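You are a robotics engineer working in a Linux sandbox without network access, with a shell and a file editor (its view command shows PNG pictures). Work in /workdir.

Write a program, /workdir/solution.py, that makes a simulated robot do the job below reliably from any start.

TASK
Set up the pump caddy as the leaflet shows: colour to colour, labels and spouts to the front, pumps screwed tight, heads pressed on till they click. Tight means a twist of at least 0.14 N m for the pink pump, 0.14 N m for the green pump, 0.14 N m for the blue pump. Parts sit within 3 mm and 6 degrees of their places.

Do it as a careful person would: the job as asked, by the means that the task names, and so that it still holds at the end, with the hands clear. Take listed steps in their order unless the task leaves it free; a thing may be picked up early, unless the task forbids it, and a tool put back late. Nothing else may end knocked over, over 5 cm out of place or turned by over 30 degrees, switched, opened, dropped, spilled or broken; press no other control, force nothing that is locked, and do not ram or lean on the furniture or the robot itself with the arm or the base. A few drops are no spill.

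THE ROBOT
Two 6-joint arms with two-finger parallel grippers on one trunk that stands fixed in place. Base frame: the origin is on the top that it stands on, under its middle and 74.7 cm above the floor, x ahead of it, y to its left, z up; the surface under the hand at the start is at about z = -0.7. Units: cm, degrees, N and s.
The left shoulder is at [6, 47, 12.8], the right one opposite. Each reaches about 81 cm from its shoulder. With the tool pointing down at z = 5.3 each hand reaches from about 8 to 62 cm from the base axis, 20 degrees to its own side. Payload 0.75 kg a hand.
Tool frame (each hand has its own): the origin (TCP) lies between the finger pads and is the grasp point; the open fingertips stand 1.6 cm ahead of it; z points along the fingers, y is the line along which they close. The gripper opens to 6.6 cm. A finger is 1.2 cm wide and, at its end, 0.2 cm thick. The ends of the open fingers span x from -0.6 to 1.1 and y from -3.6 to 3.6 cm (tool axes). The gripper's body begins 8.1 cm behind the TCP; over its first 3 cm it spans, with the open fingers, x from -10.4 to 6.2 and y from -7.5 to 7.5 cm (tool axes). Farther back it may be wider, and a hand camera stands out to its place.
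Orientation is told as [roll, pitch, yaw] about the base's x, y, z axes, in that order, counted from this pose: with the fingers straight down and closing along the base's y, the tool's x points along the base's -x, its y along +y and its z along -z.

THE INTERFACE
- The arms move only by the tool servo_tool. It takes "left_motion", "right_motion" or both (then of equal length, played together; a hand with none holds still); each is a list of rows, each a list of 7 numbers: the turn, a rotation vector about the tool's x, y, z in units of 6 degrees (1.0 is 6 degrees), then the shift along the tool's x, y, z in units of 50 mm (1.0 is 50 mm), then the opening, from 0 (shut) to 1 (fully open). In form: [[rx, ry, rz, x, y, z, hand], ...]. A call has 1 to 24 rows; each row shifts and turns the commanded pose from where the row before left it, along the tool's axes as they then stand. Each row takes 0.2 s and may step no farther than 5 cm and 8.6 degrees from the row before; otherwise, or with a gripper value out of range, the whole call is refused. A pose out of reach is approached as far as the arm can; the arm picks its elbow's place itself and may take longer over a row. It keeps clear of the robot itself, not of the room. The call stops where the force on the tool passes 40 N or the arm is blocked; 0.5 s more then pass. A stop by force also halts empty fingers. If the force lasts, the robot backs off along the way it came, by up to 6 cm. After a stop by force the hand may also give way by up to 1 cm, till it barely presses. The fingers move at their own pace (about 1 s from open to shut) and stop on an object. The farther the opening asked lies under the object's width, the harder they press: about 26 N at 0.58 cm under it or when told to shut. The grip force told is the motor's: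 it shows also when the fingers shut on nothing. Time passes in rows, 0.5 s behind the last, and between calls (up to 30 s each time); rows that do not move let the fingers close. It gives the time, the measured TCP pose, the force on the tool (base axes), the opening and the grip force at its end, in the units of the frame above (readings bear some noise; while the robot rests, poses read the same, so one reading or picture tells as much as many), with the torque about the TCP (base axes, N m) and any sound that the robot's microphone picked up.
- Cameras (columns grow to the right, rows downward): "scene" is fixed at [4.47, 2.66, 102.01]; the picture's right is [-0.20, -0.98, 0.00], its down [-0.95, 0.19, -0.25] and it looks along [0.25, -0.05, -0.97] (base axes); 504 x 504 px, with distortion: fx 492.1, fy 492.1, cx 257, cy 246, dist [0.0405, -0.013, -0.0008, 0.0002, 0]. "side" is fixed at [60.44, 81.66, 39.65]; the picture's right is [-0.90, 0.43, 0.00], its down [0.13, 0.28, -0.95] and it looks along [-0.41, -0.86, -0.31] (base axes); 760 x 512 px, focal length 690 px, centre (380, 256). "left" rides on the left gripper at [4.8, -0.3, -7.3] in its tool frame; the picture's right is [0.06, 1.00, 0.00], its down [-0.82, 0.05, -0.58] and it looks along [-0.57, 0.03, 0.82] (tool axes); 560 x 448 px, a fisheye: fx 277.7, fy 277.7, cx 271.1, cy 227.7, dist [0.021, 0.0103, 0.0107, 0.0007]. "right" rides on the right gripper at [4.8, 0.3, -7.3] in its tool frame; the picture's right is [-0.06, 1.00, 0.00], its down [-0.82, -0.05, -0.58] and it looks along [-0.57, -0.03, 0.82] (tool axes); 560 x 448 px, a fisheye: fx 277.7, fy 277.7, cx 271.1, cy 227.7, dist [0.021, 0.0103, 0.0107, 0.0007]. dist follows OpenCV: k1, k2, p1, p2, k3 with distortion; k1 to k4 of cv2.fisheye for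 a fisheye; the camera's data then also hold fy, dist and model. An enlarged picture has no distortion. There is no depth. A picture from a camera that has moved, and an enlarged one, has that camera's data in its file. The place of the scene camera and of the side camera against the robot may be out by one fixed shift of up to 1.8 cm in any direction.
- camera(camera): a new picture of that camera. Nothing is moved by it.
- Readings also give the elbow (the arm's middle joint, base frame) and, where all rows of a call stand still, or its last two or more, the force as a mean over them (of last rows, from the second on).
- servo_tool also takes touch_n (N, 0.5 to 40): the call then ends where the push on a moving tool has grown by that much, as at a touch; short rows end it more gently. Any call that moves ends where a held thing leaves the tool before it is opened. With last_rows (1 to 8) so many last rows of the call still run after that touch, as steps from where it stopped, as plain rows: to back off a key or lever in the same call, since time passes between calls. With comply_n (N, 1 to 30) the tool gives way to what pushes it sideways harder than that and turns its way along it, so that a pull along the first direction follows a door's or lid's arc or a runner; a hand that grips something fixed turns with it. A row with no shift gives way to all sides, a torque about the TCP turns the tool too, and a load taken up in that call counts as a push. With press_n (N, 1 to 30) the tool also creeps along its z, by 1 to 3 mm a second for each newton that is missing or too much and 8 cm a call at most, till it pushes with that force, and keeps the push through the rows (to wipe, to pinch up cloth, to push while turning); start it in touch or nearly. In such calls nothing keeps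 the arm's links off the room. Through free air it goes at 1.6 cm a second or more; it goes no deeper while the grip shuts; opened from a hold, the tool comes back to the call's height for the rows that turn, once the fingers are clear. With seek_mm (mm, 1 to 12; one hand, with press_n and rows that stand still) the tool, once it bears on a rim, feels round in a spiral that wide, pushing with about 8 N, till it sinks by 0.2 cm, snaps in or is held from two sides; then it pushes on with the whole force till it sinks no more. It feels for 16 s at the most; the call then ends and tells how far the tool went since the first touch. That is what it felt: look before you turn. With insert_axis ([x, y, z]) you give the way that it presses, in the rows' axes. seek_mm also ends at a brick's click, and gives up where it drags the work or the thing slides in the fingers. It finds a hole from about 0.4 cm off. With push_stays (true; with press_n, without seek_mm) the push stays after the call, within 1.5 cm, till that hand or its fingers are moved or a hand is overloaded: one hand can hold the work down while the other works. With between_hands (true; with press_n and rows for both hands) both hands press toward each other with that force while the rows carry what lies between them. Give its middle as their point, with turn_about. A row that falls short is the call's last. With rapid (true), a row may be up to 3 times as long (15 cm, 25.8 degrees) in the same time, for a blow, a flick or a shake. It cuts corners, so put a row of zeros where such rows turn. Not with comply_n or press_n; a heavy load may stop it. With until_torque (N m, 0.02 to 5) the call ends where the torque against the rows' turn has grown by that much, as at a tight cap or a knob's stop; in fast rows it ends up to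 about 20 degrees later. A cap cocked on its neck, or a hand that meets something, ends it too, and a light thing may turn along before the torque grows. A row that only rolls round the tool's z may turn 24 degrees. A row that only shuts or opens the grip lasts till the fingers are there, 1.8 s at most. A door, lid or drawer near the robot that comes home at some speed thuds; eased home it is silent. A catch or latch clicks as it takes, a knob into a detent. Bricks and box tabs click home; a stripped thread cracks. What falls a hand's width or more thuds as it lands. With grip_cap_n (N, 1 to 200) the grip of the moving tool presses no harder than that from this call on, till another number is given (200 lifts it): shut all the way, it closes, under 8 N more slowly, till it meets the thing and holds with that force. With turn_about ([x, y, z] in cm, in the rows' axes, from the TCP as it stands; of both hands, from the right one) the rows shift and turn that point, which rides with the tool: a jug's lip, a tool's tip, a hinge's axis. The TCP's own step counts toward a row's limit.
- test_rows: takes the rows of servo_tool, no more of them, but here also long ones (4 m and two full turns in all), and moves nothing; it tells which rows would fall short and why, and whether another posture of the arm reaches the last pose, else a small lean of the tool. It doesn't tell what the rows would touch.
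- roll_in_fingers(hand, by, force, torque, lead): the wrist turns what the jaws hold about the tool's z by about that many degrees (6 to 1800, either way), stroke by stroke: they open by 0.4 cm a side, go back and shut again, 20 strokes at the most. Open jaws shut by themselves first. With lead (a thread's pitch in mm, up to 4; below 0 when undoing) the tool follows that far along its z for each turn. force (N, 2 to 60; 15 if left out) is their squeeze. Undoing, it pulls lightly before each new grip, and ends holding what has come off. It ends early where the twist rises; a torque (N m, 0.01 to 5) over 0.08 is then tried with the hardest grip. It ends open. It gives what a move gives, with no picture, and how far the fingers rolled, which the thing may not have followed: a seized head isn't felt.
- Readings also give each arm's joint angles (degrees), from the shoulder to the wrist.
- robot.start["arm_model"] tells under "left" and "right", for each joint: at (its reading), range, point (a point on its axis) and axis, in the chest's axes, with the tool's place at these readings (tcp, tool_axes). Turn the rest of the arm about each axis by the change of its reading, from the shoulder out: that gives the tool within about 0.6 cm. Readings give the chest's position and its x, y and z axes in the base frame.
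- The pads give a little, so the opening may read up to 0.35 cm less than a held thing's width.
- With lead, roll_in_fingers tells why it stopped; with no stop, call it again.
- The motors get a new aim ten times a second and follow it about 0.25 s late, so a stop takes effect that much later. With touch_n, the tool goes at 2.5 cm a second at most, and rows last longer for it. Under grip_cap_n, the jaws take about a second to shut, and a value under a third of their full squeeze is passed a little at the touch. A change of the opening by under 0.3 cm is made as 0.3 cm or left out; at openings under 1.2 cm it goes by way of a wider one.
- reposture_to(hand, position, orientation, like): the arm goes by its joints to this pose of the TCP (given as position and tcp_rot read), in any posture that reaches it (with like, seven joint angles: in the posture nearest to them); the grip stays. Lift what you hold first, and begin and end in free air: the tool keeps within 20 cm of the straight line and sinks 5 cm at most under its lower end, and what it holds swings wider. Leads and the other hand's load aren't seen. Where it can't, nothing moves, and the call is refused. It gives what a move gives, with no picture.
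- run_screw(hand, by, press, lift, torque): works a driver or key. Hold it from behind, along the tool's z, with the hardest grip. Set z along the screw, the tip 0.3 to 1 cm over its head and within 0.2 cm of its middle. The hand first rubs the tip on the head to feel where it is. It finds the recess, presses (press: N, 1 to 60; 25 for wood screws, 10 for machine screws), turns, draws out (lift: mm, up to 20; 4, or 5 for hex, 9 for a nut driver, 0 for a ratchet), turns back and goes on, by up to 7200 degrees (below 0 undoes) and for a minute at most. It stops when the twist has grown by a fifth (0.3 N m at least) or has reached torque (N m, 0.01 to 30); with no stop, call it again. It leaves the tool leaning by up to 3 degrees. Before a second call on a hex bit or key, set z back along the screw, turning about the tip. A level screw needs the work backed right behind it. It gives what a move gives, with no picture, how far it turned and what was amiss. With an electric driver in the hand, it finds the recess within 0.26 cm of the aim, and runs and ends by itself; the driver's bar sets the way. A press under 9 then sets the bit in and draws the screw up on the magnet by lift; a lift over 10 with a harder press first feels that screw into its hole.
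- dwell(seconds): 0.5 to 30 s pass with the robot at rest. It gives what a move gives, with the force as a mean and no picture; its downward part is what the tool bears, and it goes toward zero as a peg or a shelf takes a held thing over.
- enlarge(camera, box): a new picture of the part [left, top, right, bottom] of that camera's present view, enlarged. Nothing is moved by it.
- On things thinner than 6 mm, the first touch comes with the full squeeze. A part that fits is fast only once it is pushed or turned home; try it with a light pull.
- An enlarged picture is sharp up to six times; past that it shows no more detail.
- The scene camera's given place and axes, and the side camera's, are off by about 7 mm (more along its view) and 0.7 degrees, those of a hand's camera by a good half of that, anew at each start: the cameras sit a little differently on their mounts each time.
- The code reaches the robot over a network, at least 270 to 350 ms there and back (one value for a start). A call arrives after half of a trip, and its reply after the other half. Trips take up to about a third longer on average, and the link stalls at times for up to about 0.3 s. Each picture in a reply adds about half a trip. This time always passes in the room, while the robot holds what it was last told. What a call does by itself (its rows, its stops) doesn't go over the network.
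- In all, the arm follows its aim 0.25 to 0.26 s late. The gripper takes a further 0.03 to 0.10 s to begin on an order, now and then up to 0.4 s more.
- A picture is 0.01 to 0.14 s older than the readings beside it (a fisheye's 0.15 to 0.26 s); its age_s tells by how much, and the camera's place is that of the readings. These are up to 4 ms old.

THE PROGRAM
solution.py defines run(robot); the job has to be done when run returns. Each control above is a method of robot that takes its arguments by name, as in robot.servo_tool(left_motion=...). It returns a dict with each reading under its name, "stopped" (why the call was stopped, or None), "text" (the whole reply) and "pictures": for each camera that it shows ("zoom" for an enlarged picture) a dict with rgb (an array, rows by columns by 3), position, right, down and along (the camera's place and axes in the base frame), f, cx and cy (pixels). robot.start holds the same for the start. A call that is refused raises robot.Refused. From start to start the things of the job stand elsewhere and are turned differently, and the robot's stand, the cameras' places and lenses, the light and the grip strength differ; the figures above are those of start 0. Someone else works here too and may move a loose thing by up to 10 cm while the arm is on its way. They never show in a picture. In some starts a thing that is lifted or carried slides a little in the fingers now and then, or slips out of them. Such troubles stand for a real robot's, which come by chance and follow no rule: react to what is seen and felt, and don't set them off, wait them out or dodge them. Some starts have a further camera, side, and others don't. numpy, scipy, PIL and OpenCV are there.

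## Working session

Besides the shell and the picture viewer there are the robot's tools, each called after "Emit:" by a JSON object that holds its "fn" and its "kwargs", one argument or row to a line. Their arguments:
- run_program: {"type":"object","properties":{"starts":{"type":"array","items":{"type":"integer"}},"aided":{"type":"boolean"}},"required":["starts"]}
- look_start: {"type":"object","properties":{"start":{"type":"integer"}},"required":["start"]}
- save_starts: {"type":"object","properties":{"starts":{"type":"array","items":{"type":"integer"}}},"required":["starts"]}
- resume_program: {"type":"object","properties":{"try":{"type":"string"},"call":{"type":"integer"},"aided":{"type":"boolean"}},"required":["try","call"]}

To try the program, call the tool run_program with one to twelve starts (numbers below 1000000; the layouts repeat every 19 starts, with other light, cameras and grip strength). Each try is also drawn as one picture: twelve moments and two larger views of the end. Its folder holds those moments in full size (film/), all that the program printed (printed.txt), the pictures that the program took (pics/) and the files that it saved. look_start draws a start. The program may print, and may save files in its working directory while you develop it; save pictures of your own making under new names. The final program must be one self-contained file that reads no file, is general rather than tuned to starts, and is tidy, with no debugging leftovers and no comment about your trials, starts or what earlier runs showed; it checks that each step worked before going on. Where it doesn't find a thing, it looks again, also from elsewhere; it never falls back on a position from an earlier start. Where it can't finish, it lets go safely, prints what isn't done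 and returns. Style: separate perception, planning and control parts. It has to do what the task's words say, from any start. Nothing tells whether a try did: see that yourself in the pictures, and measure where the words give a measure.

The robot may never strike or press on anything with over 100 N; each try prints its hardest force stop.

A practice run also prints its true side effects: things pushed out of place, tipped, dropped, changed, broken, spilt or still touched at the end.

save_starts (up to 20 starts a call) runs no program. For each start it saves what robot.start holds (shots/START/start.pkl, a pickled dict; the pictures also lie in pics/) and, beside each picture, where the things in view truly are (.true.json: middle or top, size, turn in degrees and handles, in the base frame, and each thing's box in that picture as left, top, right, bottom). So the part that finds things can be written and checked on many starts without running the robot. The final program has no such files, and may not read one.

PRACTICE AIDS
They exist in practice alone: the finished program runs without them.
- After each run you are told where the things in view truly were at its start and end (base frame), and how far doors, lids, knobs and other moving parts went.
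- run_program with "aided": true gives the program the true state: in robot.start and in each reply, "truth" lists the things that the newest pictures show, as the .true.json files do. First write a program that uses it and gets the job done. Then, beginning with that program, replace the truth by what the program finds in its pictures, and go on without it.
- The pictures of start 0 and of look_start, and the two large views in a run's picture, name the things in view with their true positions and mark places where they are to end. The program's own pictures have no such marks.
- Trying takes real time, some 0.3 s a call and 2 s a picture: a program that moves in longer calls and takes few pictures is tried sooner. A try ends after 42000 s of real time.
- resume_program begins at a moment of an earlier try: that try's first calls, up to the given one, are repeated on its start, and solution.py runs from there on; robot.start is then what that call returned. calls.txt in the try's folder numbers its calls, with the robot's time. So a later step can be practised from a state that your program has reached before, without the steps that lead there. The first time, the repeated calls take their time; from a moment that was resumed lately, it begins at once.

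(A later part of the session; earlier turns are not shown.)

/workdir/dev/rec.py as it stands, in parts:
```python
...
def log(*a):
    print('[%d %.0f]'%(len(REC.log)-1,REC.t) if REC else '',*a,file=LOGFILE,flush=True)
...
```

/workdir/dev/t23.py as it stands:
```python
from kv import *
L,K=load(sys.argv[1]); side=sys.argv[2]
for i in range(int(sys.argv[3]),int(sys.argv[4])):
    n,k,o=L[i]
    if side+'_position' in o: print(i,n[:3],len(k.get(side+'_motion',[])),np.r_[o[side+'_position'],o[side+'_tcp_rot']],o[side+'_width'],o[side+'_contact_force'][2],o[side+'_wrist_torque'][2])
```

Emit:
{"fn": "run_program", "kwargs": {
  "starts": [39,41,42,43,44,45,47,48,50,52,53,54]
}}

```text
start 39: the program ran to its end; ended at 385 s after 174 calls; force stops 0; side effects: none; picture: runs/017_start39/film.png
truly, at the start (base frame, cm): pink shampoo bottle middle [38.1, -11.4, 6.1], turned -149.0 degrees; green conditioner bottle middle [9.0, 14.1, 5.2], turned -112.0 degrees; blue body wash bottle middle [35.8, 30.9, 3.3], turned -22.0 degrees; drip trough middle [39.5, 2.1, 1.8], turned 57.0 degrees; pink pump middle [19.5, -31.0, 7.0], turned -94.0 degrees; pink pump head middle [25.5, -23.4, 2.0], turned -94.0 degrees; green pump middle [33.5, -31.9, 7.0], turned -94.0 degrees; green pump head middle [18.5, -23.0, 2.0], turned -94.0 degrees; blue pump middle [26.5, -31.5, 7.0], turned -94.0 degrees; blue pump head middle [32.5, -23.9, 2.0], turned -94.0 degrees; inlet block middle [45.5, 38.4, 4.7], turned -94.0 degrees; dosing pump middle [45.7, 60.5, 6.3], turned -94.0 degrees; pink coupling middle [33.8, 41.4, 1.6], turned -102.0 degrees; tube chart middle [60.7, 51.0, 14.1], turned -94.0 degrees; orange coupling middle [28.7, 35.8, 1.6],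 turned -102.0 degrees; blue coupling middle [24.4, 42.0, 1.6], turned -102.0 degrees
truly, at the end (base frame, cm): pink shampoo bottle middle [27.3, 1.2, 6.9], turned -94.0 degrees; green conditioner bottle middle [26.7, -5.9, 6.9], turned -93.0 degrees; blue body wash bottle middle [35.8, 30.9, 3.3], turned -22.0 degrees; drip trough middle [20.8, -5.4, 4.4], turned 86.0 degrees; pink pump middle [19.5, -31.0, 7.0], turned -94.0 degrees; pink pump head middle [25.5, -23.4, 2.0], turned -94.0 degrees; green pump middle [33.5, -31.9, 7.0], turned -94.0 degrees; green pump head middle [18.5, -23.0, 2.0], turned -94.0 degrees; blue pump middle [26.5, -31.5, 7.0], turned -94.0 degrees; blue pump head middle [32.5, -23.9, 2.0], turned -94.0 degrees; blue pyjama shorts middle [23.9, -66.8, 3.2], its own corners (two of the hem, then the upper outer ends) [[22.6, -71.5, 0.1], [34.4, -71.7, 0.1], [36.5, -60.9, 0.4], [21.7, -57.4, 0.2]], the middle of its top edge [31.7, -65.2, 0.1], 19% lying open; blue coupling middle [24.4, 42.0, 1.6], turned -102.0 degrees; dosing pump middle [45.7, 60.5, 6.3], turned -94.0 degrees; pink coupling middle [33.8, 41.4, 1.6], turned -102.0 degrees; orange coupling middle [28.7, 35.8, 1.6], turned -102.0 degrees; green coupling middle [19.3, 36.4, 1.6], turned -102.0 degrees
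blue bottle: no arm can bring the blue bottle to its place
blue bottle: no arm can bring the blue bottle to its place
blue bottle: no arm can bring the blue bottle to its place
blue bottle: no arm can bring the blue bottle to its place
blue bottle: no arm can bring the blue bottle to its place
blue bottle: no arm can bring the blue bottle to its place
blue bottle: no arm can bring the blue bottle to its place
blue bottle: no arm can bring the blue bottle to its place
blue bottle: no arm can bring the blue bottle to its place
blue bottle: no arm can bring the blue bottle to its place
Not done: blue bottle, pink pump, green pump, blue pump, pink head, green head, blue head.

start 41: the program ran to its end; ended at 1027 s after 555 calls; force stops 0; side effects: none; picture: runs/017_start41/film.png
truly, at the start (base frame, cm): pink shampoo bottle middle [13.3, 18.5, 4.9], turned 164.0 degrees; green conditioner bottle middle [43.5, -5.1, 5.8], turned 44.0 degrees; blue body wash bottle middle [44.0, 27.1, 5.8], turned -84.0 degrees; drip trough middle [42.9, 12.1, 1.6], turned 89.0 degrees; pink pump middle [24.8, -27.8, 6.8], turned -91.0 degrees; pink pump head middle [29.7, -18.1, 1.7], turned 156.0 degrees; green pump middle [38.8, -27.9, 6.8], turned -91.0 degrees; green pump head middle [23.4, -19.8, 1.7], turned -91.0 degrees; blue pump middle [31.8, -27.8, 6.8], turned -91.0 degrees; blue pump head middle [37.4, -19.9, 1.7], turned -91.0 degrees; pump caddy middle [28.1, -2.3, 2.4], turned -91.0 degrees; caddy work board middle [44.1, -2.5, 4.3], turned -91.0 degrees; caddy leaflet middle [61.0, 3.4, 13.8], turned -91.0 degrees; orange coupling middle [30.4, 39.4, 1.4], turned -99.0 degrees; green coupling middle [21.0, 39.5, 1.4], turned -99.0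 degrees; inlet block middle [47.0, 43.0, 4.5], turned -91.0 degrees
truly, at the end (base frame, cm): pink shampoo bottle middle [30.8, 4.8, 6.6], turned -92.0 degrees; green conditioner bottle middle [30.7, -2.3, 6.6], turned -92.0 degrees; blue body wash bottle middle [30.6, -9.5, 6.6], turned -92.0 degrees; drip trough middle [24.7, -2.3, 4.2], turned 89.0 degrees; pink pump middle [30.8, 4.8, 8.4], turned 4.0 degrees; pink pump head middle [29.3, 4.9, 14.1], turned -91.0 degrees; green pump middle [30.7, -2.3, 8.4], turned 5.0 degrees; green pump head middle [29.2, -2.3, 14.1], turned -90.0 degrees; blue pump middle [30.6, -9.5, 8.4], turned -1.0 degrees; blue pump head middle [29.1, -9.5, 14.1], turned -91.0 degrees; blue pyjama shorts middle [31.2, -63.2, 3.0], its own corners (two of the hem, then the upper outer ends) [[30.1, -68.0, -0.2], [42.0, -67.5, -0.2], [43.4, -56.7, 0.1], [28.5, -53.9, 0.0]], the middle of its top edge [38.9, -61.2, -0.2], 19% lying open; blue coupling middle [25.7, 45.5, 1.4], turned -99.0 degrees; pink coupling middle [35.1, 45.4, 1.4], turned -99.0 degrees; dosing pump middle [45.9, 65.0, 6.0], turned -91.0 degrees; green coupling middle [21.0, 39.5, 1.4], turned -99.0 degrees; orange coupling middle [30.4, 39.4, 1.4], turned -99.0 degrees
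The pump caddy is set up.

start 42: the program ran to its end; ended at 1163 s after 609 calls; force stops 0; side effects: none; picture: runs/017_start42/film.png
truly, at the start (base frame, cm): pink shampoo bottle middle [44.0, 30.8, 6.0], turned -133.0 degrees; green conditioner bottle middle [23.8, 29.1, 6.0], turned -144.0 degrees; blue body wash bottle middle [41.2, 16.8, 6.0], turned 163.0 degrees; drip trough middle [45.6, -3.9, 1.8], turned 132.0 degrees; pink pump middle [29.4, -25.3, 7.0], turned -87.0 degrees; pink pump head middle [34.2, -18.8, 1.9], turned 12.0 degrees; green pump middle [43.4, -24.5, 7.0], turned -87.0 degrees; green pump head middle [27.5, -17.4, 1.9], turned -87.0 degrees; blue pump middle [36.4, -24.9, 7.0], turned -87.0 degrees; blue pump head middle [41.5, -16.6, 1.9], turned -87.0 degrees; pump caddy middle [31.1, 0.3, 2.6], turned -87.0 degrees; caddy work board middle [47.0, 1.2, 4.5], turned -87.0 degrees; caddy leaflet middle [63.6, 8.1, 14.0], turned -87.0 degrees; orange coupling middle [30.7, 42.1, 1.6], turned -95.0 degrees; blue pyjama shorts middle [38.0, -60.3, 3.2], its own corners (two of the hem, then the upper outer ends) [[37.2, -65.1, 0.0], [49.0, -63.9, 0.0], [49.8, -52.9, 0.3], [34.7, -51.2, 0.2]], the middle of its top edge [45.5, -57.7, 0.0], 19% lying open; green coupling middle [21.3, 41.6, 1.6], turned -95.0 degrees
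truly, at the end (base frame, cm): pink shampoo bottle middle [33.3, 7.7, 6.8], turned -89.0 degrees; green conditioner bottle middle [33.7, 0.5, 6.8], turned -87.0 degrees; blue body wash bottle middle [34.1, -6.7, 6.8], turned -87.0 degrees; drip trough middle [27.6, 0.1, 4.4], turned 93.0 degrees; pink pump middle [33.3, 7.7, 8.6], turned -12.0 degrees; pink pump head middle [31.8, 7.6, 14.3], turned -87.0 degrees; green pump middle [33.7, 0.5, 8.6], turned 12.0 degrees; green pump head middle [32.2, 0.4, 14.4], turned -87.0 degrees; blue pump middle [34.1, -6.7, 8.6], turned 5.0 degrees; blue pump head middle [32.6, -6.7, 14.2], turned -87.0 degrees; blue pyjama shorts middle [38.0, -60.3, 3.2], its own corners (two of the hem, then the upper outer ends) [[37.2, -65.1, 0.0], [49.0, -63.9, 0.0], [49.8, -52.9, 0.3], [34.7, -51.2, 0.2]], the middle of its top edge [45.5, -57.7, 0.0], 19% lying open; blue coupling middle [25.7, 47.9, 1.6], turned -95.0 degrees; pink coupling middle [35.1, 48.4, 1.6], turned -95.0 degrees; orange coupling middle [30.7, 42.1, 1.6], turned -95.0 degrees; green coupling middle [21.3, 41.6, 1.6], turned -95.0 degrees; inlet block middle [47.0, 46.8, 4.7], turned -87.0 degrees
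pink head: the fingers met something on their way to the pink head
The pump caddy is set up.

start 43: the program ran to its end; ended at 1158 s after 611 calls; force stops 0; side effects: none; picture: runs/017_start43/film.png
truly, at the start (base frame, cm): pink shampoo bottle middle [43.4, 32.4, 6.0], turned -6.0 degrees; green conditioner bottle middle [29.3, 25.2, 6.0], turned 42.0 degrees; blue body wash bottle middle [26.8, 41.7, 3.2], turned -75.0 degrees; drip trough middle [41.4, 4.4, 1.7], turned 94.0 degrees; pink pump middle [27.9, -21.8, 6.9], turned -89.0 degrees; pink pump head middle [33.2, -13.7, 1.9], turned -89.0 degrees; green pump middle [41.9, -21.5, 6.9], turned -89.0 degrees; green pump head middle [26.3, -13.8, 1.9], turned -89.0 degrees; blue pump middle [34.9, -21.6, 6.9], turned -89.0 degrees; blue pump head middle [40.2, -13.5, 1.9], turned -89.0 degrees; pump caddy middle [30.3, 3.8, 2.5], turned -89.0 degrees; caddy work board middle [46.3, 4.1, 4.5], turned -89.0 degrees; caddy leaflet middle [63.0, 10.5, 14.0], turned -89.0 degrees; orange coupling middle [31.2, 45.5, 1.5], turned -97.0 degrees; green coupling middle [21.0, 45.3, 1.5], turned -111.0 degrees; inlet block middle [47.7, 49.7, 4.6], turned -89.0 degrees
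truly, at the end (base frame, cm): pink shampoo bottle middle [32.7, 11.0, 6.8], turned -90.0 degrees; green conditioner bottle middle [33.0, 3.8, 6.8], turned -89.0 degrees; blue body wash bottle middle [33.1, -3.3, 6.8], turned -90.0 degrees; drip trough middle [26.9, 3.6, 4.3], turned 91.0 degrees; pink pump middle [32.7, 11.0, 8.6], turned -8.0 degrees; pink pump head middle [31.2, 11.0, 14.2], turned -89.0 degrees; green pump middle [33.0, 3.8, 8.6], turned -3.0 degrees; green pump head middle [31.5, 3.7, 14.4], turned -88.0 degrees; blue pump middle [33.1, -3.3, 8.6], turned -4.0 degrees; blue pump head middle [31.6, -3.4, 14.3], turned -89.0 degrees; blue pyjama shorts middle [35.5, -57.0, 3.1], its own corners (two of the hem, then the upper outer ends) [[34.5, -61.8, -0.1], [46.3, -61.0, -0.1], [47.5, -50.0, 0.3], [32.5, -47.8, 0.1]], the middle of its top edge [43.1, -54.7, 0.0], 19% lying open; blue coupling middle [26.4, 51.4, 1.5], turned -97.0 degrees; pink coupling middle [35.8, 51.7, 1.5], turned -97.0 degrees; orange coupling middle [31.2, 45.5, 1.5], turned -97.0 degrees; green coupling middle [21.0, 45.3, 1.5], turned -111.0 degrees; inlet block middle [47.7, 49.7, 4.6], turned -89.0 degrees
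pink bottle: the left hand was stopped: stopped in row 4 (left hand): the held thing left the tool; the commanded pose is now the measured one
The pump caddy is set up.

start 44: the program ran to its end; ended at 503 s after 249 calls; force stops 0; side effects: none; picture: runs/017_start44/film.png
truly, at the start (base frame, cm): pink shampoo bottle middle [49.3, 28.0, 5.5], turned 33.0 degrees; green conditioner bottle middle [7.8, 28.2, 4.6], turned 69.0 degrees; blue body wash bottle middle [35.3, 33.9, 5.5], turned 109.0 degrees; drip trough middle [46.3, 12.1, 1.2], turned 125.0 degrees; pink pump middle [26.7, -17.5, 6.4], turned -92.0 degrees; pink pump head middle [32.6, -9.7, 1.4], turned -92.0 degrees; green pump middle [40.7, -18.0, 6.4], turned -92.0 degrees; green pump head middle [25.6, -9.4, 1.4], turned -92.0 degrees; blue pump middle [33.7, -17.8, 6.4], turned -92.0 degrees; blue pump head middle [39.6, -10.0, 1.4], turned -92.0 degrees; pump caddy middle [30.7, 7.9, 2.0], turned -92.0 degrees; caddy work board middle [46.7, 7.2, 4.0], turned -92.0 degrees; caddy leaflet middle [63.8, 12.5, 13.5], turned -92.0 degrees; orange coupling middle [34.3, 49.5, 1.0], turned -100.0 degrees; green coupling middle [24.9, 49.9, 1.0], turned -100.0 degrees
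truly, at the end (base frame, cm): pink shampoo bottle middle [33.6, 15.0, 6.3], turned -93.0 degrees; green conditioner bottle middle [33.4, 7.9, 6.3], turned -92.0 degrees; blue body wash bottle middle [30.4, 25.0, 3.4], turned 131.0 degrees; drip trough middle [27.3, 8.0, 3.8], turned 88.0 degrees; pink pump middle [26.7, -17.5, 6.4], turned -92.0 degrees; pink pump head middle [32.6, -9.7, 1.4], turned -92.0 degrees; green pump middle [40.7, -18.0, 6.4], turned -92.0 degrees; green pump head middle [25.6, -9.4, 1.4], turned -92.0 degrees; blue pump middle [33.7, -17.8, 6.4], turned -92.0 degrees; blue pump head middle [39.6, -10.0, 1.4], turned -92.0 degrees; blue pyjama shorts middle [32.0, -53.1, 2.6], its own corners (two of the hem, then the upper outer ends) [[30.8, -57.8, -0.5], [42.6, -57.8, -0.5], [44.4, -46.9, -0.2], [29.6, -43.7, -0.4]], the middle of its top edge [39.7, -51.3, -0.5], 19% lying open; blue coupling middle [29.9, 55.7, 1.0], turned -100.0 degrees; green coupling middle [24.9, 49.9, 1.0], turned -100.0 degrees; orange coupling middle [34.3, 49.5, 1.0], turned -100.0 degrees; pink coupling middle [39.3, 55.3, 1.0], turned -100.0 degrees; inlet block middle [51.0, 52.6, 4.1], turned -92.0 degrees
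blue bottle: the left arm was stopped on its way: stopped in row 14 (left hand): the held thing left the tool; the commanded pose is now the measured one
blue bottle: the blue bottle is not where it was
blue bottle: the blue bottle is not where it was
blue bottle: the blue bottle is not where it was
blue bottle: the blue bottle is not where it was
blue bottle: the blue bottle is not where it was
blue bottle: the blue bottle is not where it was
blue bottle: the blue bottle is not where it was
blue bottle: the blue bottle is not where it was
blue bottle: the blue bottle is not where it was
Not done: blue bottle, pink pump, green pump, blue pump, pink head, green head, blue head.

start 45: the program ran to its end; ended at 1015 s after 539 calls; force stops 0; side effects: none; picture: runs/017_start45/film.png
truly, at the start (base frame, cm): pink shampoo bottle middle [45.6, 13.7, 6.1], turned 2.0 degrees; green conditioner bottle middle [22.2, 23.2, 6.1], turned -179.0 degrees; blue body wash bottle middle [38.5, 12.1, 6.1], turned 75.0 degrees; drip trough middle [41.5, -4.7, 1.9], turned -94.0 degrees; pink pump middle [22.2, -28.9, 7.1], turned -94.0 degrees; pink pump head middle [28.3, -21.3, 2.0], turned -94.0 degrees; green pump middle [36.2, -29.9, 7.1], turned -94.0 degrees; green pump head middle [21.3, -20.8, 2.0], turned -94.0 degrees; blue pump middle [29.2, -29.4, 7.1], turned -94.0 degrees; blue pump head middle [36.3, -20.3, 2.0], turned 117.0 degrees; pump caddy middle [27.0, -3.6, 2.7], turned -94.0 degrees; caddy work board middle [43.0, -4.8, 4.6], turned -94.0 degrees; caddy leaflet middle [60.2, 0.0, 14.1], turned -94.0 degrees; orange coupling middle [31.8, 37.9, 1.7], turned -102.0 degrees; green coupling middle [22.4, 38.5, 1.7], turned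 -102.0 degrees; blue pyjama shorts middle [26.5, -64.7, 3.2], its own corners (two of the hem, then the upper outer ends) [[25.1, -69.3, 0.1], [36.9, -69.6, 0.1], [39.1, -58.8, 0.4], [24.3, -55.2, 0.3]], the middle of its top edge [34.2, -63.1, 0.1], 19% lying open
truly, at the end (base frame, cm): pink shampoo bottle middle [30.1, 3.3, 6.9], turned -95.0 degrees; green conditioner bottle middle [29.5, -3.9, 6.9], turned -94.0 degrees; blue body wash bottle middle [29.1, -11.0, 6.9], turned -96.0 degrees; drip trough middle [23.6, -3.4, 4.5], turned -94.0 degrees; pink pump middle [30.1, 3.3, 8.7], turned -2.0 degrees; pink pump head middle [28.6, 3.4, 14.4], turned -94.0 degrees; green pump middle [29.5, -3.9, 8.7], turned 1.0 degrees; green pump head middle [28.0, -3.8, 14.4], turned -93.0 degrees; blue pump middle [29.1, -11.0, 8.7], turned 3.0 degrees; blue pump head middle [27.6, -10.9, 14.5], turned -94.0 degrees; blue pyjama shorts middle [26.5, -64.7, 3.2], its own corners (two of the hem, then the upper outer ends) [[25.1, -69.3, 0.1], [36.9, -69.6, 0.1], [39.1, -58.8, 0.4], [24.3, -55.2, 0.3]], the middle of its top edge [34.2, -63.1, 0.1], 19% lying open; blue coupling middle [27.5, 44.2, 1.7], turned -102.0 degrees; pink coupling middle [36.9, 43.5, 1.7], turned -102.0 degrees; green coupling middle [22.4, 38.5, 1.7], turned -102.0 degrees; dosing pump middle [48.9, 62.5, 6.3], turned -94.0 degrees; orange coupling middle [31.8, 37.9, 1.7], turned -102.0 degrees
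pink bottle: the left arm was stopped on its way: stopped in row 5 (left hand): the held thing left the tool; the commanded pose is now the measured one
The pump caddy is set up.

start 47: the program ran to its end; ended at 1050 s after 560 calls; force stops 0; side effects: none; picture: runs/017_start47/film.png
truly, at the start (base frame, cm): pink shampoo bottle middle [44.6, 11.6, 6.0], turned 172.0 degrees; green conditioner bottle middle [35.3, 23.0, 6.0], turned -108.0 degrees; blue body wash bottle middle [26.1, 32.4, 3.2], turned 165.0 degrees; drip trough middle [41.9, -0.8, 1.7], turned 101.0 degrees; pink pump middle [23.4, -30.7, 6.9], turned -94.0 degrees; pink pump head middle [29.5, -23.2, 1.9], turned -94.0 degrees; green pump middle [37.3, -31.8, 6.9], turned -94.0 degrees; green pump head middle [22.5, -22.7, 1.9], turned -94.0 degrees; blue pump middle [30.4, -31.3, 6.9], turned -94.0 degrees; blue pump head middle [36.5, -23.7, 1.9], turned -94.0 degrees; pump caddy middle [28.3, -5.5, 2.5], turned -94.0 degrees; caddy work board middle [44.2, -6.7, 4.5], turned -94.0 degrees; caddy leaflet middle [61.5, -2.0, 14.0], turned -94.0 degrees; orange coupling middle [33.3, 36.0, 1.5], turned -103.0 degrees; green coupling middle [23.7, 36.7, 1.5], turned -108.0 degrees
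truly, at the end (base frame, cm): pink shampoo bottle middle [31.4, 1.5, 6.8], turned -93.0 degrees; green conditioner bottle middle [30.8, -5.7, 6.8], turned -95.0 degrees; blue body wash bottle middle [30.3, -13.0, 6.8], turned -95.0 degrees; drip trough middle [24.8, -5.4, 4.3], turned 86.0 degrees; pink pump middle [31.4, 1.5, 8.6], turned 7.0 degrees; pink pump head middle [30.0, 1.6, 14.4], turned -94.0 degrees; green pump middle [30.8, -5.7, 8.6], turned -14.0 degrees; green pump head middle [29.3, -5.6, 14.2], turned -94.0 degrees; blue pump middle [30.3, -13.0, 8.6], turned -9.0 degrees; blue pump head middle [28.8, -12.8, 14.3], turned -94.0 degrees; blue pyjama shorts middle [27.4, -66.6, 3.1], its own corners (two of the hem, then the upper outer ends) [[26.1, -71.2, 0.0], [37.9, -71.5, 0.0], [40.1, -60.8, 0.3], [25.4, -57.1, 0.1]], the middle of its top edge [35.2, -65.0, 0.0], 19% lying open; blue coupling middle [29.0, 42.3, 1.5], turned -103.0 degrees; pink coupling middle [38.4, 41.6, 1.5], turned -103.0 degrees; green coupling middle [23.7, 36.7, 1.5], turned -118.0 degrees; dosing pump middle [50.5, 60.5, 6.2], turned -94.0 degrees; orange coupling middle [33.3, 36.0, 1.5], turned -103.0 degrees
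The pump caddy is set up.

start 48: the program ran to its end; ended at 1075 s after 585 calls; force stops 0; side effects: none; picture: runs/017_start48/film.png
truly, at the start (base frame, cm): pink shampoo bottle middle [42.7, 18.1, 6.0], turned -169.0 degrees; green conditioner bottle middle [32.1, 7.3, 6.0], turned -126.0 degrees; blue body wash bottle middle [22.6, 22.6, 6.0], turned 124.0 degrees; drip trough middle [41.6, -2.7, 1.8], turned -112.0 degrees; pink pump middle [17.4, -32.8, 7.0], turned -102.0 degrees; pink pump head middle [24.7, -25.3, 1.9], turned -24.0 degrees; green pump middle [31.1, -35.7, 7.0], turned -102.0 degrees; green pump head middle [17.6, -24.6, 1.9], turned -102.0 degrees; blue pump middle [24.2, -34.2, 7.0], turned -102.0 degrees; blue pump head middle [31.3, -27.6, 1.9], turned -102.0 degrees; pump caddy middle [25.7, -8.5, 2.6], turned -102.0 degrees; caddy work board middle [41.4, -11.9, 4.5], turned -102.0 degrees; caddy leaflet middle [59.1, -9.6, 14.0], turned -102.0 degrees; orange coupling middle [36.4, 31.9, 1.6], turned -110.0 degrees; green coupling middle [27.2, 33.9, 1.6], turned -110.0 degrees; inlet block middle [53.3, 32.1, 4.7], turned -102.0 degrees
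truly, at the end (base frame, cm): pink shampoo bottle middle [29.8, -2.0, 6.8], turned -104.0 degrees; green conditioner bottle middle [28.3, -9.0, 6.8], turned -105.0 degrees; blue body wash bottle middle [24.8, -15.6, 6.9], turned -102.0 degrees; drip trough middle [22.3, -7.7, 4.4], turned -103.0 degrees; pink pump middle [29.8, -2.0, 8.6], turned -50.0 degrees; pink pump head middle [24.7, -25.3, 1.9], turned -24.0 degrees; green pump middle [28.3, -9.0, 8.6], turned -9.0 degrees; green pump head middle [17.6, -24.7, 1.9], turned -102.0 degrees; blue pump middle [22.6, -15.1, 8.2], turned 9.0 degrees; blue pump head middle [31.3, -27.6, 1.9], turned -102.0 degrees; blue pyjama shorts middle [16.5, -68.8, 3.1], its own corners (two of the hem, then the upper outer ends) [[14.5, -73.2, 0.0], [26.1, -75.2, 0.0], [29.8, -64.8, 0.3], [15.7, -59.1, 0.2]], the middle of its top edge [24.4, -68.3, 0.0], 19% lying open; blue coupling middle [33.1, 38.8, 1.6], turned -110.0 degrees; green coupling middle [27.2, 33.9, 1.6], turned -110.0 degrees; pink coupling middle [42.2, 36.8, 1.6], turned -110.0 degrees; orange coupling middle [36.4, 31.9, 1.6], turned -110.0 degrees; dosing pump middle [56.8, 53.9, 6.2], turned -102.0 degrees
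trough: the trough is not where it was
trough: the right arm was stopped on its way: stopped in row 5 (right hand): the held thing left the tool; the commanded pose is now the measured one
pink bottle: the left arm was stopped on its way: stopped in row 17 (left hand): the held thing left the tool; the commanded pose is now the measured one
blue pump: the blue pump is not where it was
blue pump: the blue pump is not where it was
blue pump: the blue pump is not where it was
blue pump: the blue pump is not where it was
blue pump: the blue pump is not where it was
blue pump: the blue pump is not where it was
blue pump: the blue pump is not where it was
blue pump: the blue pump is not where it was
blue pump: the blue pump is not where it was
blue pump: the blue pump is not where it was
Not done: blue pump, pink head, green head, blue head.

start 50: the program ran to its end; ended at 1077 s after 563 calls; force stops 0; side effects: none; picture: runs/017_start50/film.png
truly, at the start (base frame, cm): pink shampoo bottle middle [50.6, 20.2, 5.7], turned 33.0 degrees; green conditioner bottle middle [21.4, 17.0, 5.7], turned -12.0 degrees; blue body wash bottle middle [46.3, 5.9, 5.7], turned -61.0 degrees; drip trough middle [45.9, -7.4, 1.4], turned 67.0 degrees; pink pump middle [23.8, -31.4, 6.6], turned -96.0 degrees; pink pump head middle [29.9, -24.5, 1.6], turned 140.0 degrees; green pump middle [37.7, -32.8, 6.6], turned -96.0 degrees; green pump head middle [23.1, -23.3, 1.6], turned -96.0 degrees; blue pump middle [30.8, -32.1, 6.6], turned -96.0 degrees; blue pump head middle [37.0, -24.7, 1.6], turned -96.0 degrees; dosing pump middle [53.0, 59.2, 5.9], turned -96.0 degrees; doser work board middle [51.9, 60.8, 2.5], turned -96.0 degrees; softener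 canister middle [54.6, 75.6, 7.5], turned -96.0 degrees; pink coupling middle [40.5, 40.6, 1.2], turned -104.0 degrees; blue coupling middle [31.1, 41.5, 1.2], turned -104.0 degrees; inlet block middle [52.1, 37.2, 4.3], turned -96.0 degrees
truly, at the end (base frame, cm): pink shampoo bottle middle [32.5, 0.6, 6.5], turned -96.0 degrees; green conditioner bottle middle [31.8, -6.6, 6.5], turned -97.0 degrees; blue body wash bottle middle [31.1, -13.8, 6.5], turned -97.0 degrees; drip trough middle [25.8, -6.1, 4.0], turned 84.0 degrees; pink pump middle [32.5, 0.6, 8.3], turned -2.0 degrees; pink pump head middle [31.0, 0.7, 14.0], turned -95.0 degrees; green pump middle [31.8, -6.6, 8.3], turned 6.0 degrees; green pump head middle [30.3, -6.4, 13.9], turned -95.0 degrees; blue pump middle [31.1, -13.8, 8.3], turned -23.0 degrees; blue pump head middle [29.6, -13.6, 13.9], turned -95.0 degrees; blue pyjama shorts middle [27.0, -67.3, 2.8], its own corners (two of the hem, then the upper outer ends) [[25.5, -72.0, -0.4], [37.3, -72.5, -0.4], [39.8, -61.8, 0.0], [25.2, -57.8, -0.2]], the middle of its top edge [34.9, -65.9, -0.4], 19% lying open; blue coupling middle [31.1, 41.5, 1.2], turned -104.0 degrees; green coupling middle [25.9, 36.0, 1.2], turned -104.0 degrees; pink coupling middle [40.5, 40.6, 1.2], turned -104.0 degrees; orange coupling middle [35.2, 35.0, 1.2], turned -104.0 degrees; dosing pump middle [53.0, 59.2, 5.9], turned -96.0 degrees
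pink bottle: the fingers met something on their way to the pink bottle
The pump caddy is set up.

start 52: the program ran to its end; ended at 1089 s after 567 calls; force stops 0; side effects: none; picture: runs/017_start52/film.png
truly, at the start (base frame, cm): pink shampoo bottle middle [12.9, 17.7, 1.5], turned 133.0 degrees; green conditioner bottle middle [36.3, 27.4, 5.2], turned -176.0 degrees; blue body wash bottle middle [45.5, 28.4, 5.2], turned -60.0 degrees; drip trough middle [47.5, -7.9, 0.9], turned -90.0 degrees; pink pump middle [24.3, -25.8, 6.1], turned -93.0 degrees; pink pump head middle [30.2, -18.1, 1.1], turned -93.0 degrees; green pump middle [38.3, -26.4, 6.1], turned -93.0 degrees; green pump head middle [21.3, -19.0, 1.1], turned -55.0 degrees; blue pump middle [31.3, -26.1, 6.1], turned -93.0 degrees; blue pump head middle [37.2, -18.4, 1.1], turned -93.0 degrees; pump caddy middle [28.4, -0.5, 1.7], turned -93.0 degrees; caddy work board middle [44.4, -1.2, 3.7], turned -93.0 degrees; caddy leaflet middle [61.5, 4.1, 13.2], turned -93.0 degrees; orange coupling middle [32.2, 41.2, 0.7], turned -101.0 degrees; green coupling middle [22.8, 41.6, 0.7], turned -101.0 degrees; inlet block middle [48.9, 44.2, 3.8], turned -93.0 degrees
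truly, at the end (base frame, cm): pink shampoo bottle middle [31.3, 6.5, 6.0], turned -93.0 degrees; green conditioner bottle middle [31.1, -0.6, 6.0], turned -94.0 degrees; blue body wash bottle middle [30.7, -7.8, 6.0], turned -94.0 degrees; drip trough middle [25.0, -0.4, 3.5], turned -93.0 degrees; pink pump middle [31.3, 6.5, 7.8], turned -10.0 degrees; pink pump head middle [29.8, 6.6, 13.5], turned -92.0 degrees; green pump middle [31.1, -0.6, 7.8], turned 3.0 degrees; green pump head middle [29.6, -0.5, 13.4], turned -92.0 degrees; blue pump middle [30.7, -7.8, 7.8], turned 9.0 degrees; blue pump head middle [29.3, -7.7, 13.5], turned -92.0 degrees; blue pyjama shorts middle [29.4, -61.5, 2.3], its own corners (two of the hem, then the upper outer ends) [[28.2, -66.2, -0.9], [40.0, -66.1, -0.9], [41.9, -55.3, -0.5], [27.1, -52.1, -0.7]], the middle of its top edge [37.2, -59.7, -0.8], 19% lying open; blue coupling middle [27.8, 47.4, 0.7], turned -101.0 degrees; pink coupling middle [37.2, 46.9, 0.7], turned -101.0 degrees; green coupling middle [22.8, 41.6, 0.7], turned -101.0 degrees; orange coupling middle [32.2, 41.2, 0.7], turned -101.0 degrees; dosing pump middle [48.6, 66.2, 5.4], turned -93.0 degrees
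The pump caddy is set up.

start 53: the program ran to its end; ended at 965 s after 533 calls; force stops 0; side effects: none; picture: runs/017_start53/film.png
truly, at the start (base frame, cm): pink shampoo bottle middle [42.6, 5.3, 5.7], turned 132.0 degrees; green conditioner bottle middle [40.9, 17.7, 5.7], turned 51.0 degrees; blue body wash bottle middle [20.9, 19.4, 5.7], turned -69.0 degrees; drip trough middle [39.6, -21.3, 1.5], turned -110.0 degrees; pink pump middle [16.0, -33.1, 6.7], turned -99.0 degrees; pink pump head middle [22.7, -26.1, 1.6], turned -99.0 degrees; green pump middle [29.8, -35.3, 6.7], turned -99.0 degrees; green pump head middle [15.8, -25.0, 1.6], turned -99.0 degrees; blue pump middle [22.9, -34.2, 6.7], turned -99.0 degrees; blue pump head middle [29.6, -27.2, 1.6], turned -99.0 degrees; dosing pump middle [50.6, 55.6, 5.9], turned -99.0 degrees; pink coupling middle [37.1, 37.7, 1.3], turned -107.0 degrees; inlet block middle [48.4, 33.6, 4.4], turned -99.0 degrees; blue coupling middle [27.8, 39.2, 1.3], turned -107.0 degrees; doser work board middle [49.7, 57.2, 2.5], turned -99.0 degrees; orange coupling middle [31.5, 32.5, 1.3], turned -107.0 degrees
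truly, at the end (base frame, cm): pink shampoo bottle middle [26.7, -1.7, 6.5], turned -101.0 degrees; green conditioner bottle middle [25.5, -8.8, 6.5], turned -101.0 degrees; blue body wash bottle middle [24.3, -16.0, 6.5], turned -99.0 degrees; drip trough middle [19.6, -7.8, 4.1], turned -99.0 degrees; pink pump middle [26.7, -1.7, 8.3], turned -16.0 degrees; pink pump head middle [25.2, -1.5, 14.0], turned -99.0 degrees; green pump middle [25.5, -8.8, 8.3], turned -16.0 degrees; green pump head middle [24.1, -8.6, 14.0], turned -99.0 degrees; blue pump middle [24.3, -16.0, 8.3], turned 2.0 degrees; blue pump head middle [22.9, -15.7, 14.0], turned -99.0 degrees; blue pyjama shorts middle [17.1, -69.1, 2.9], its own corners (two of the hem, then the upper outer ends) [[15.3, -73.7, -0.3], [27.0, -75.0, -0.3], [30.1, -64.4, 0.0], [15.8, -59.5, -0.1]], the middle of its top edge [25.0, -68.2, -0.3], 19% lying open; blue coupling middle [27.8, 39.2, 1.3], turned -107.0 degrees; dosing pump middle [50.6, 55.6, 5.9], turned -99.0 degrees; pink coupling middle [37.1, 37.7, 1.3], turned -107.0 degrees; green coupling middle [22.2, 34.0, 1.3], turned -107.0 degrees; orange coupling middle [31.5, 32.5, 1.3], turned -107.0 degrees
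trough: no arm can bring the trough to its place
The pump caddy is set up.

start 54: the program ran to its end; ended at 956 s after 518 calls; force stops 0; side effects: none; picture: runs/017_start54/film.png
truly, at the start (base frame, cm): pink shampoo bottle middle [46.3, 19.3, 5.4], turned -174.0 degrees; green conditioner bottle middle [43.4, 9.2, 5.4], turned -144.0 degrees; blue body wash bottle middle [28.9, 9.2, 5.4], turned 141.0 degrees; drip trough middle [41.5, -7.8, 1.1], turned 105.0 degrees; pink pump middle [21.5, -32.4, 6.3], turned -99.0 degrees; pink pump head middle [28.3, -25.4, 1.3], turned -99.0 degrees; green pump middle [35.3, -34.7, 6.3], turned -99.0 degrees; green pump head middle [21.4, -24.3, 1.3], turned -99.0 degrees; blue pump middle [28.4, -33.5, 6.3], turned -99.0 degrees; blue pump head middle [36.9, -28.0, 1.3], turned 74.0 degrees; pump caddy middle [28.7, -7.7, 1.9], turned -99.0 degrees; caddy work board middle [44.4, -10.3, 3.9], turned -99.0 degrees; caddy leaflet middle [62.1, -7.2, 13.4], turned -99.0 degrees; orange coupling middle [37.3, 33.1, 0.9], turned -107.0 degrees; green coupling middle [28.1, 34.7, 0.9], turned -107.0 degrees; blue coupling middle [33.7, 39.8, 0.9], turned -107.0 degrees
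truly, at the end (base frame, cm): pink shampoo bottle middle [32.4, -1.1, 6.2], turned -101.0 degrees; green conditioner bottle middle [31.2, -8.2, 6.2], turned -101.0 degrees; blue body wash bottle middle [30.1, -15.3, 6.2], turned -100.0 degrees; drip trough middle [25.3, -7.1, 3.7], turned 81.0 degrees; pink pump middle [32.4, -1.1, 8.0], turned -7.0 degrees; pink pump head middle [30.9, -0.8, 13.8], turned -99.0 degrees; green pump middle [31.2, -8.2, 8.0], turned -1.0 degrees; green pump head middle [29.7, -7.9, 13.6], turned -99.0 degrees; blue pump middle [30.1, -15.3, 8.0], turned 7.0 degrees; blue pump head middle [28.6, -15.1, 13.7], turned -99.0 degrees; blue pyjama shorts middle [22.4, -68.4, 2.5], its own corners (two of the hem, then the upper outer ends) [[20.6, -73.0, -0.6], [32.3, -74.3, -0.6], [35.5, -63.8, -0.3], [21.2, -58.8, -0.5]], the middle of its top edge [30.3, -67.6, -0.6], 19% lying open; blue coupling middle [33.7, 39.8, 0.9], turned -107.0 degrees; green coupling middle [28.1, 34.7, 0.9], turned -107.0 degrees; pink coupling middle [43.0, 38.3, 0.9], turned -107.0 degrees; orange coupling middle [37.3, 33.1, 0.9], turned -107.0 degrees; dosing pump middle [56.6, 56.1, 5.6], turned -99.0 degrees
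The pump caddy is set up.
```

```bash
cd /workdir
grep -E "LEG|TROUBLE|inserted|stopped|HEARD|STROKE" runs/017_start48/log.txt | cut -c1-170 | head -48
```

```text
[46 101] LEG trough right lean 0 at [-2.50  0.00  2.00] cost 0.13 True [ 0.00 -3.43  2.60]
[50 109] TROUBLE trough the trough is not where it was
[58 119] LEG trough right lean -15 at [-2.50  0.00  2.00] cost 0.40 True [ 0.00 -3.43  2.60]
[69 143] stopped stopped in row 5 (right hand): the held thing left the tool; the commanded pose is now the measured one
[69 143] TROUBLE trough the right arm was stopped on its way: stopped in row 5 (right hand): the held thing left the tool; the commanded pose is now the measured one
[78 151] LEG trough right lean 15 at [-2.50  0.00  2.00] cost 0.47 True [ 0.00 -3.43  2.60]
[102 195] inserted trough True True [-0.07 -3.38  2.60]
[109 211] LEG blue bottle left lean -15 at [ 0.00  0.00  7.40] cost 3.30 False [  9.00 -16.00  -0.90]
[132 254] LEG blue bottle right lean 0 at [ 0.00  0.00  7.40] cost 0.04 True [ 7.20  2.65  0.80]
[159 312] inserted blue bottle True True [ 7.19  2.62  0.80]
[167 334] LEG green bottle right lean -15 at [ 0.00  0.00  7.40] cost 0.29 True [ 0.00  2.65  0.80]
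[197 389] inserted green bottle True True [-0.05  2.77  0.80]
[205 408] LEG pink bottle left lean -15 at [ 0.00  0.00  7.40] cost 0.39 True [-7.20  2.65  0.80]
[218 436] HEARD thud
[218 436] stopped stopped in row 17 (left hand): the held thing left the tool; the commanded pose is now the measured one
[218 436] TROUBLE pink bottle the left arm was stopped on its way: stopped in row 17 (left hand): the held thing left the tool; the commanded pose is now the measured one
[227 452] LEG pink bottle left lean 0 at [ 0.00  0.00  7.40] cost 0.35 True [-7.20  2.65  0.80]
[252 495] inserted pink bottle True True [-7.20  2.66  0.80]
[255 501] LEG pink pump right lean -15 at [ 0.00  0.00  0.85] cost 0.58 True [-7.22  2.75 10.05]
[289 560] inserted pink pump True False [-7.13  2.69 10.76]
[304 592] STROKE turned 282 tight False height 0.49 [-7.12  2.63 10.54] None
[314 616] STROKE turned 282 tight False height 0.31 [-7.13  2.66 10.36] None
[324 636] STROKE turned 281 tight False height 0.13 [-7.16  2.64 10.18] None
[327 646] stopped stopped in row 20 (right hand): the torque grew by the amount asked; the commanded pose is now the measured one
[336 657] STROKE turned 237 tight True height 0.01 [-7.12  2.71 10.06] None
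[348 672] STROKE turned 6 tight True height 0.00 [-7.14  2.61 10.05] None
[349 675] LEG green pump right lean 0 at [ 0.00  0.00  0.85] cost 0.16 True [-0.04  2.77 10.05]
[378 727] inserted green pump True False [  0.01   2.69  10.73]
[393 760] STROKE turned 287 tight False height 0.50 [  0.12   2.69  10.55] None
[403 785] STROKE turned 286 tight False height 0.32 [  0.07   2.70  10.37] None
[412 803] STROKE turned 285 tight False height 0.18 [-0.01  2.68 10.23] None
[419 820] stopped stopped in row 19 (right hand): the torque grew by the amount asked; the commanded pose is now the measured one
[427 830] STROKE turned 221 tight True height 0.04 [-0.01  2.67 10.09] None
[438 844] STROKE turned 2 tight True height 0.00 [  0.04   2.65  10.05] None
[439 847] LEG blue pump right lean 0 at [ 0.00  0.00  0.85] cost 0.24 True [  7.23   2.71  10.05]
[467 897] TROUBLE blue pump the blue pump is not where it was
[477 906] LEG blue pump right lean -15 at [ 0.00  0.00  0.85] cost 0.27 True [  7.20   2.65  10.05]
[480 916] TROUBLE blue pump the blue pump is not where it was
[489 924] LEG blue pump right lean 15 at [ 0.00  0.00  0.85] cost 0.33 True [  7.20   2.65  10.05]
[492 934] TROUBLE blue pump the blue pump is not where it was
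[501 943] LEG blue pump right lean 0 at [ 0.00  0.00  0.85] cost 0.40 True [  7.20   2.65  10.05]
[504 953] TROUBLE blue pump the blue pump is not where it was
[513 961] LEG blue pump right lean -15 at [ 0.00  0.00  0.85] cost 0.67 True [  7.20   2.65  10.05]
[516 971] TROUBLE blue pump the blue pump is not where it was
[525 979] LEG blue pump right lean 15 at [ 0.00  0.00  0.85] cost 0.73 True [  7.20   2.65  10.05]
[528 989] TROUBLE blue pump the blue pump is not where it was
[537 998] LEG blue pump right lean 0 at [ 0.00  0.00  0.85] cost 0.80 True [  7.20   2.65  10.05]
[540 1008] TROUBLE blue pump the blue pump is not where it was
```

View /workdir/runs/017_start48/film.png

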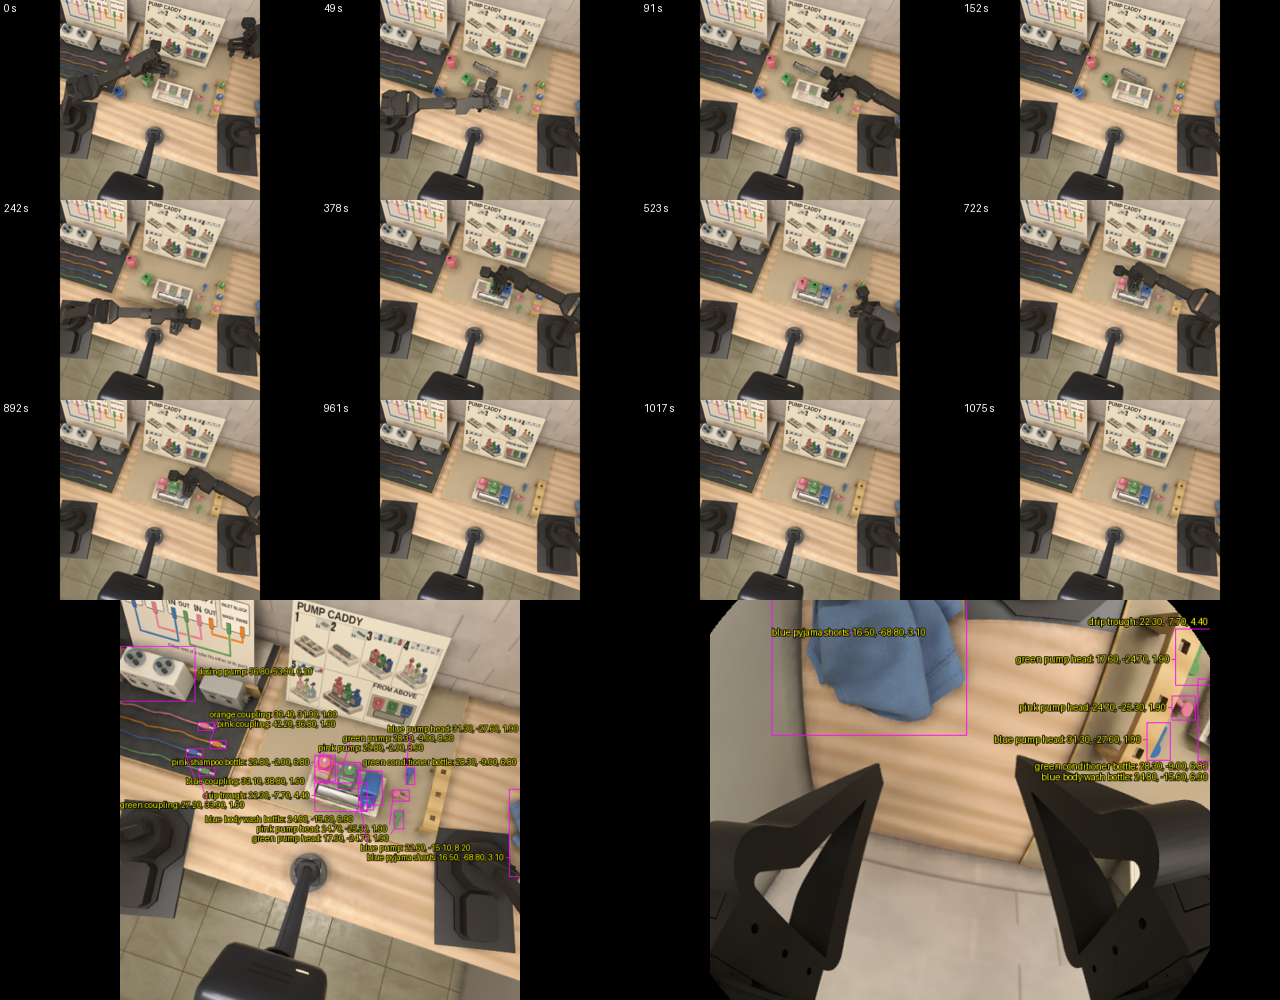

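```bash
cd /workdir; cat > dev/lg.sh <<'E'
#!/bin/bash
# lg.sh RUN from to [grep -v pattern]
awk -F'[][ ]' -v a=$2 -v b=$3 '$2>=a && $2<=b' /workdir/runs/$1/log.txt | grep -vE "${4:-XXXX}" | sed -e 's/give.*//' -e 's/  */ /g' | cut -c1-170
E
chmod +x dev/lg.sh; dev/lg.sh 017_start48 440 467; cd dev; python3 t23.py 017_start48 right 455 467
```

```text
[442 856] fix right sup 0.73 n 34 [-0.01 0.04 0.00 0.08 0.01 -0.08]
[442 856] measure blue pump sup 0.97 n 66 [ 0.07 -0.05 -0.08 -0.06 -0.05 -0.12] at [ 25.55 4.01 8.38]
[444 858] fix right sup 0.74 n 27 [-0.01 0.04 0.00 0.07 0.00 -0.06]
[444 858] measure blue pump sup 0.99 n 76 [-0.00 0.00 -0.01 -0.08 -0.07 -0.15] at [ 25.55 4.02 8.37]
[445 861] push left [-0.07 -0.00 -0.06 -0.00 -0.13 0.08] F [0.4, 0.1, 3.6] w 4.79
[446 863] push left [-0.09 0.06 0.02 0.09 -0.02 -0.02] F [0.3, -1.0, 3.8] w 4.79
[446 863] settled 0 [-0.09 0.06 0.02 0.09 -0.02 -0.02]
[447 864] gripped blue pump 3.04 33.1
[448 864] measure blue pump sup 0.86 n 77 [ 0.09 0.01 0.01 -0.14 0.19 0.03] at [ 25.65 4.04 8.39]
[448 864] fix right sup 0.84 n 21 [ 0.01 -0.02 -0.00 0.01 -0.01 0.05]
[452 874] measure blue pump sup 0.84 n 88 [-0.00 0.00 -0.01 -0.10 -0.09 0.03] at [ 7.25 2.71 21.16]
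[452 874] measure blue pump sup 0.83 n 88 [-0.00 0.00 -0.01 -0.12 -0.18 1.76] at [ 7.25 2.71 21.16]
[452 874] fix right sup 0.87 n 52 [-0.01 -0.01 -0.02 -0.03 0.03 0.03]
[452 874] measure blue bottle sup 0.88 n 49 [-0.03 -0.06 -0.03 0.02 -0.07 -0.18] at [ 7.20 2.65 0.77]
[454 877] measure blue pump sup 0.84 n 82 [-0.01 0.00 -0.02 0.01 0.16 0.02] at [ 7.18 2.63 20.05]
[454 877] measure blue pump sup 0.71 n 73 [ 0.01 0.00 -0.03 -0.54 -6.20 -0.63] at [ 7.20 2.63 20.03]
[454 877] fix right sup 0.81 n 50 [-0.01 0.01 -0.01 0.03 0.05 0.03]
[455 879] settled 0 [-0.02 0.05 0.01 0.12 -0.05 -0.01]
[456 881] push left [-0.05 -0.04 0.03 -0.29 0.06 0.24] F [1.9, 0.9, 3.7] w 3.04
[456 881] sunk to [ 0.05 0.05 8.37] of 8.40
[458 883] measure blue pump sup 0.80 n 48 [ 0.00 -0.00 0.00 0.01 -0.22 0.02] at [ 7.26 2.65 12.29]
[458 883] measure blue pump sup 0.79 n 48 [ 0.07 -0.00 0.03 0.04 -1.05 0.40] at [ 7.32 2.65 12.32]
[458 883] fix right sup 0.77 n 63 [ 0.01 -0.01 -0.02 0.00 0.02 0.05]
[462 890] settled 3 [ 0.05 -0.03 0.03 -0.17 -0.35 0.19]
[463 892] push left [-0.05 0.06 -0.02 -0.03 0.04 0.10] F [1.2, 2.0, 3.9] w 3.0
[463 892] sunk to [ 0.05 -0.06 0.72] of 0.70
[467 897] fix right sup 0.63 n 57 [-0.01 0.01 -0.00 0.02 0.02 0.02]
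[467 897] measure blue pump sup 0.00 n 3 [ 0.27 0.26 -0.03 -0.00 0.00 -0.01] at [ 7.51 2.83 10.73]
[467 897] measure blue pump sup 0.00 n 3 [ 0.38 0.34 -0.00 -0.00 0.00 0.00] at [ 7.62 2.92 10.75]
[467 897] measure blue pump sup 0.00 n 3 [ 0.20 0.26 -0.07 -2.05 1.09 -0.00] at [ 7.44 2.84 10.69]
[467 897] TROUBLE blue pump the blue pump is not where it was
455 ser 3 [ 26.36 -16.79  22.27   4.90   0.00  76.40] 3.04 4.0 0.04
456 ser 4 [ 26.43 -16.83  21.24   4.50   0.20  76.00] 3.04 3.7 0.05
457 ser 8 [ 26.47 -16.85  15.13   4.70   0.40  75.50] 3.04 4.5 0.06
459 ser 3 [ 26.41 -16.90  14.44   4.80   0.10  75.10] 3.04 2.2 0.04
460 ser 3 [ 26.57 -16.69  14.47   4.50  -0.60  74.80] 3.04 -4.7 -0.02
461 ser 3 [ 26.58 -16.81  14.46   4.30  -0.30  74.90] 3.04 -0.8 -0.02
462 ser 3 [ 26.53 -16.78  14.47   4.50  -0.30  74.80] 3.04 -1.3 -0.01
463 ser 4 [ 26.45 -16.86  13.63   4.60   0.10  74.80] 3.0 3.9 0.01
464 ser 3 [ 26.43 -16.85  13.62   4.60   0.10  74.80] 3.0 1.5 0.01
465 ser 1 [ 26.39 -16.85  13.62   4.60   0.10  74.90] 4.79 -1.6 0.01
466 ser 7 [ 26.08 -16.74  18.78   4.80   0.10  75.70] 4.82 -4.6 0.0
```

```bash
cd /workdir/dev; python3 kv.py 017_start48 2 560 0 452,454,458,467; ls ../runs/017_start48/film | head -30
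```

```text
00_0s.png
01_49s.png
02_91s.png
03_152s.png
04_242s.png
05_378s.png
06_523s.png
07_722s.png
08_892s.png
09_961s.png
10_1017s.png
11_1075s.png
```

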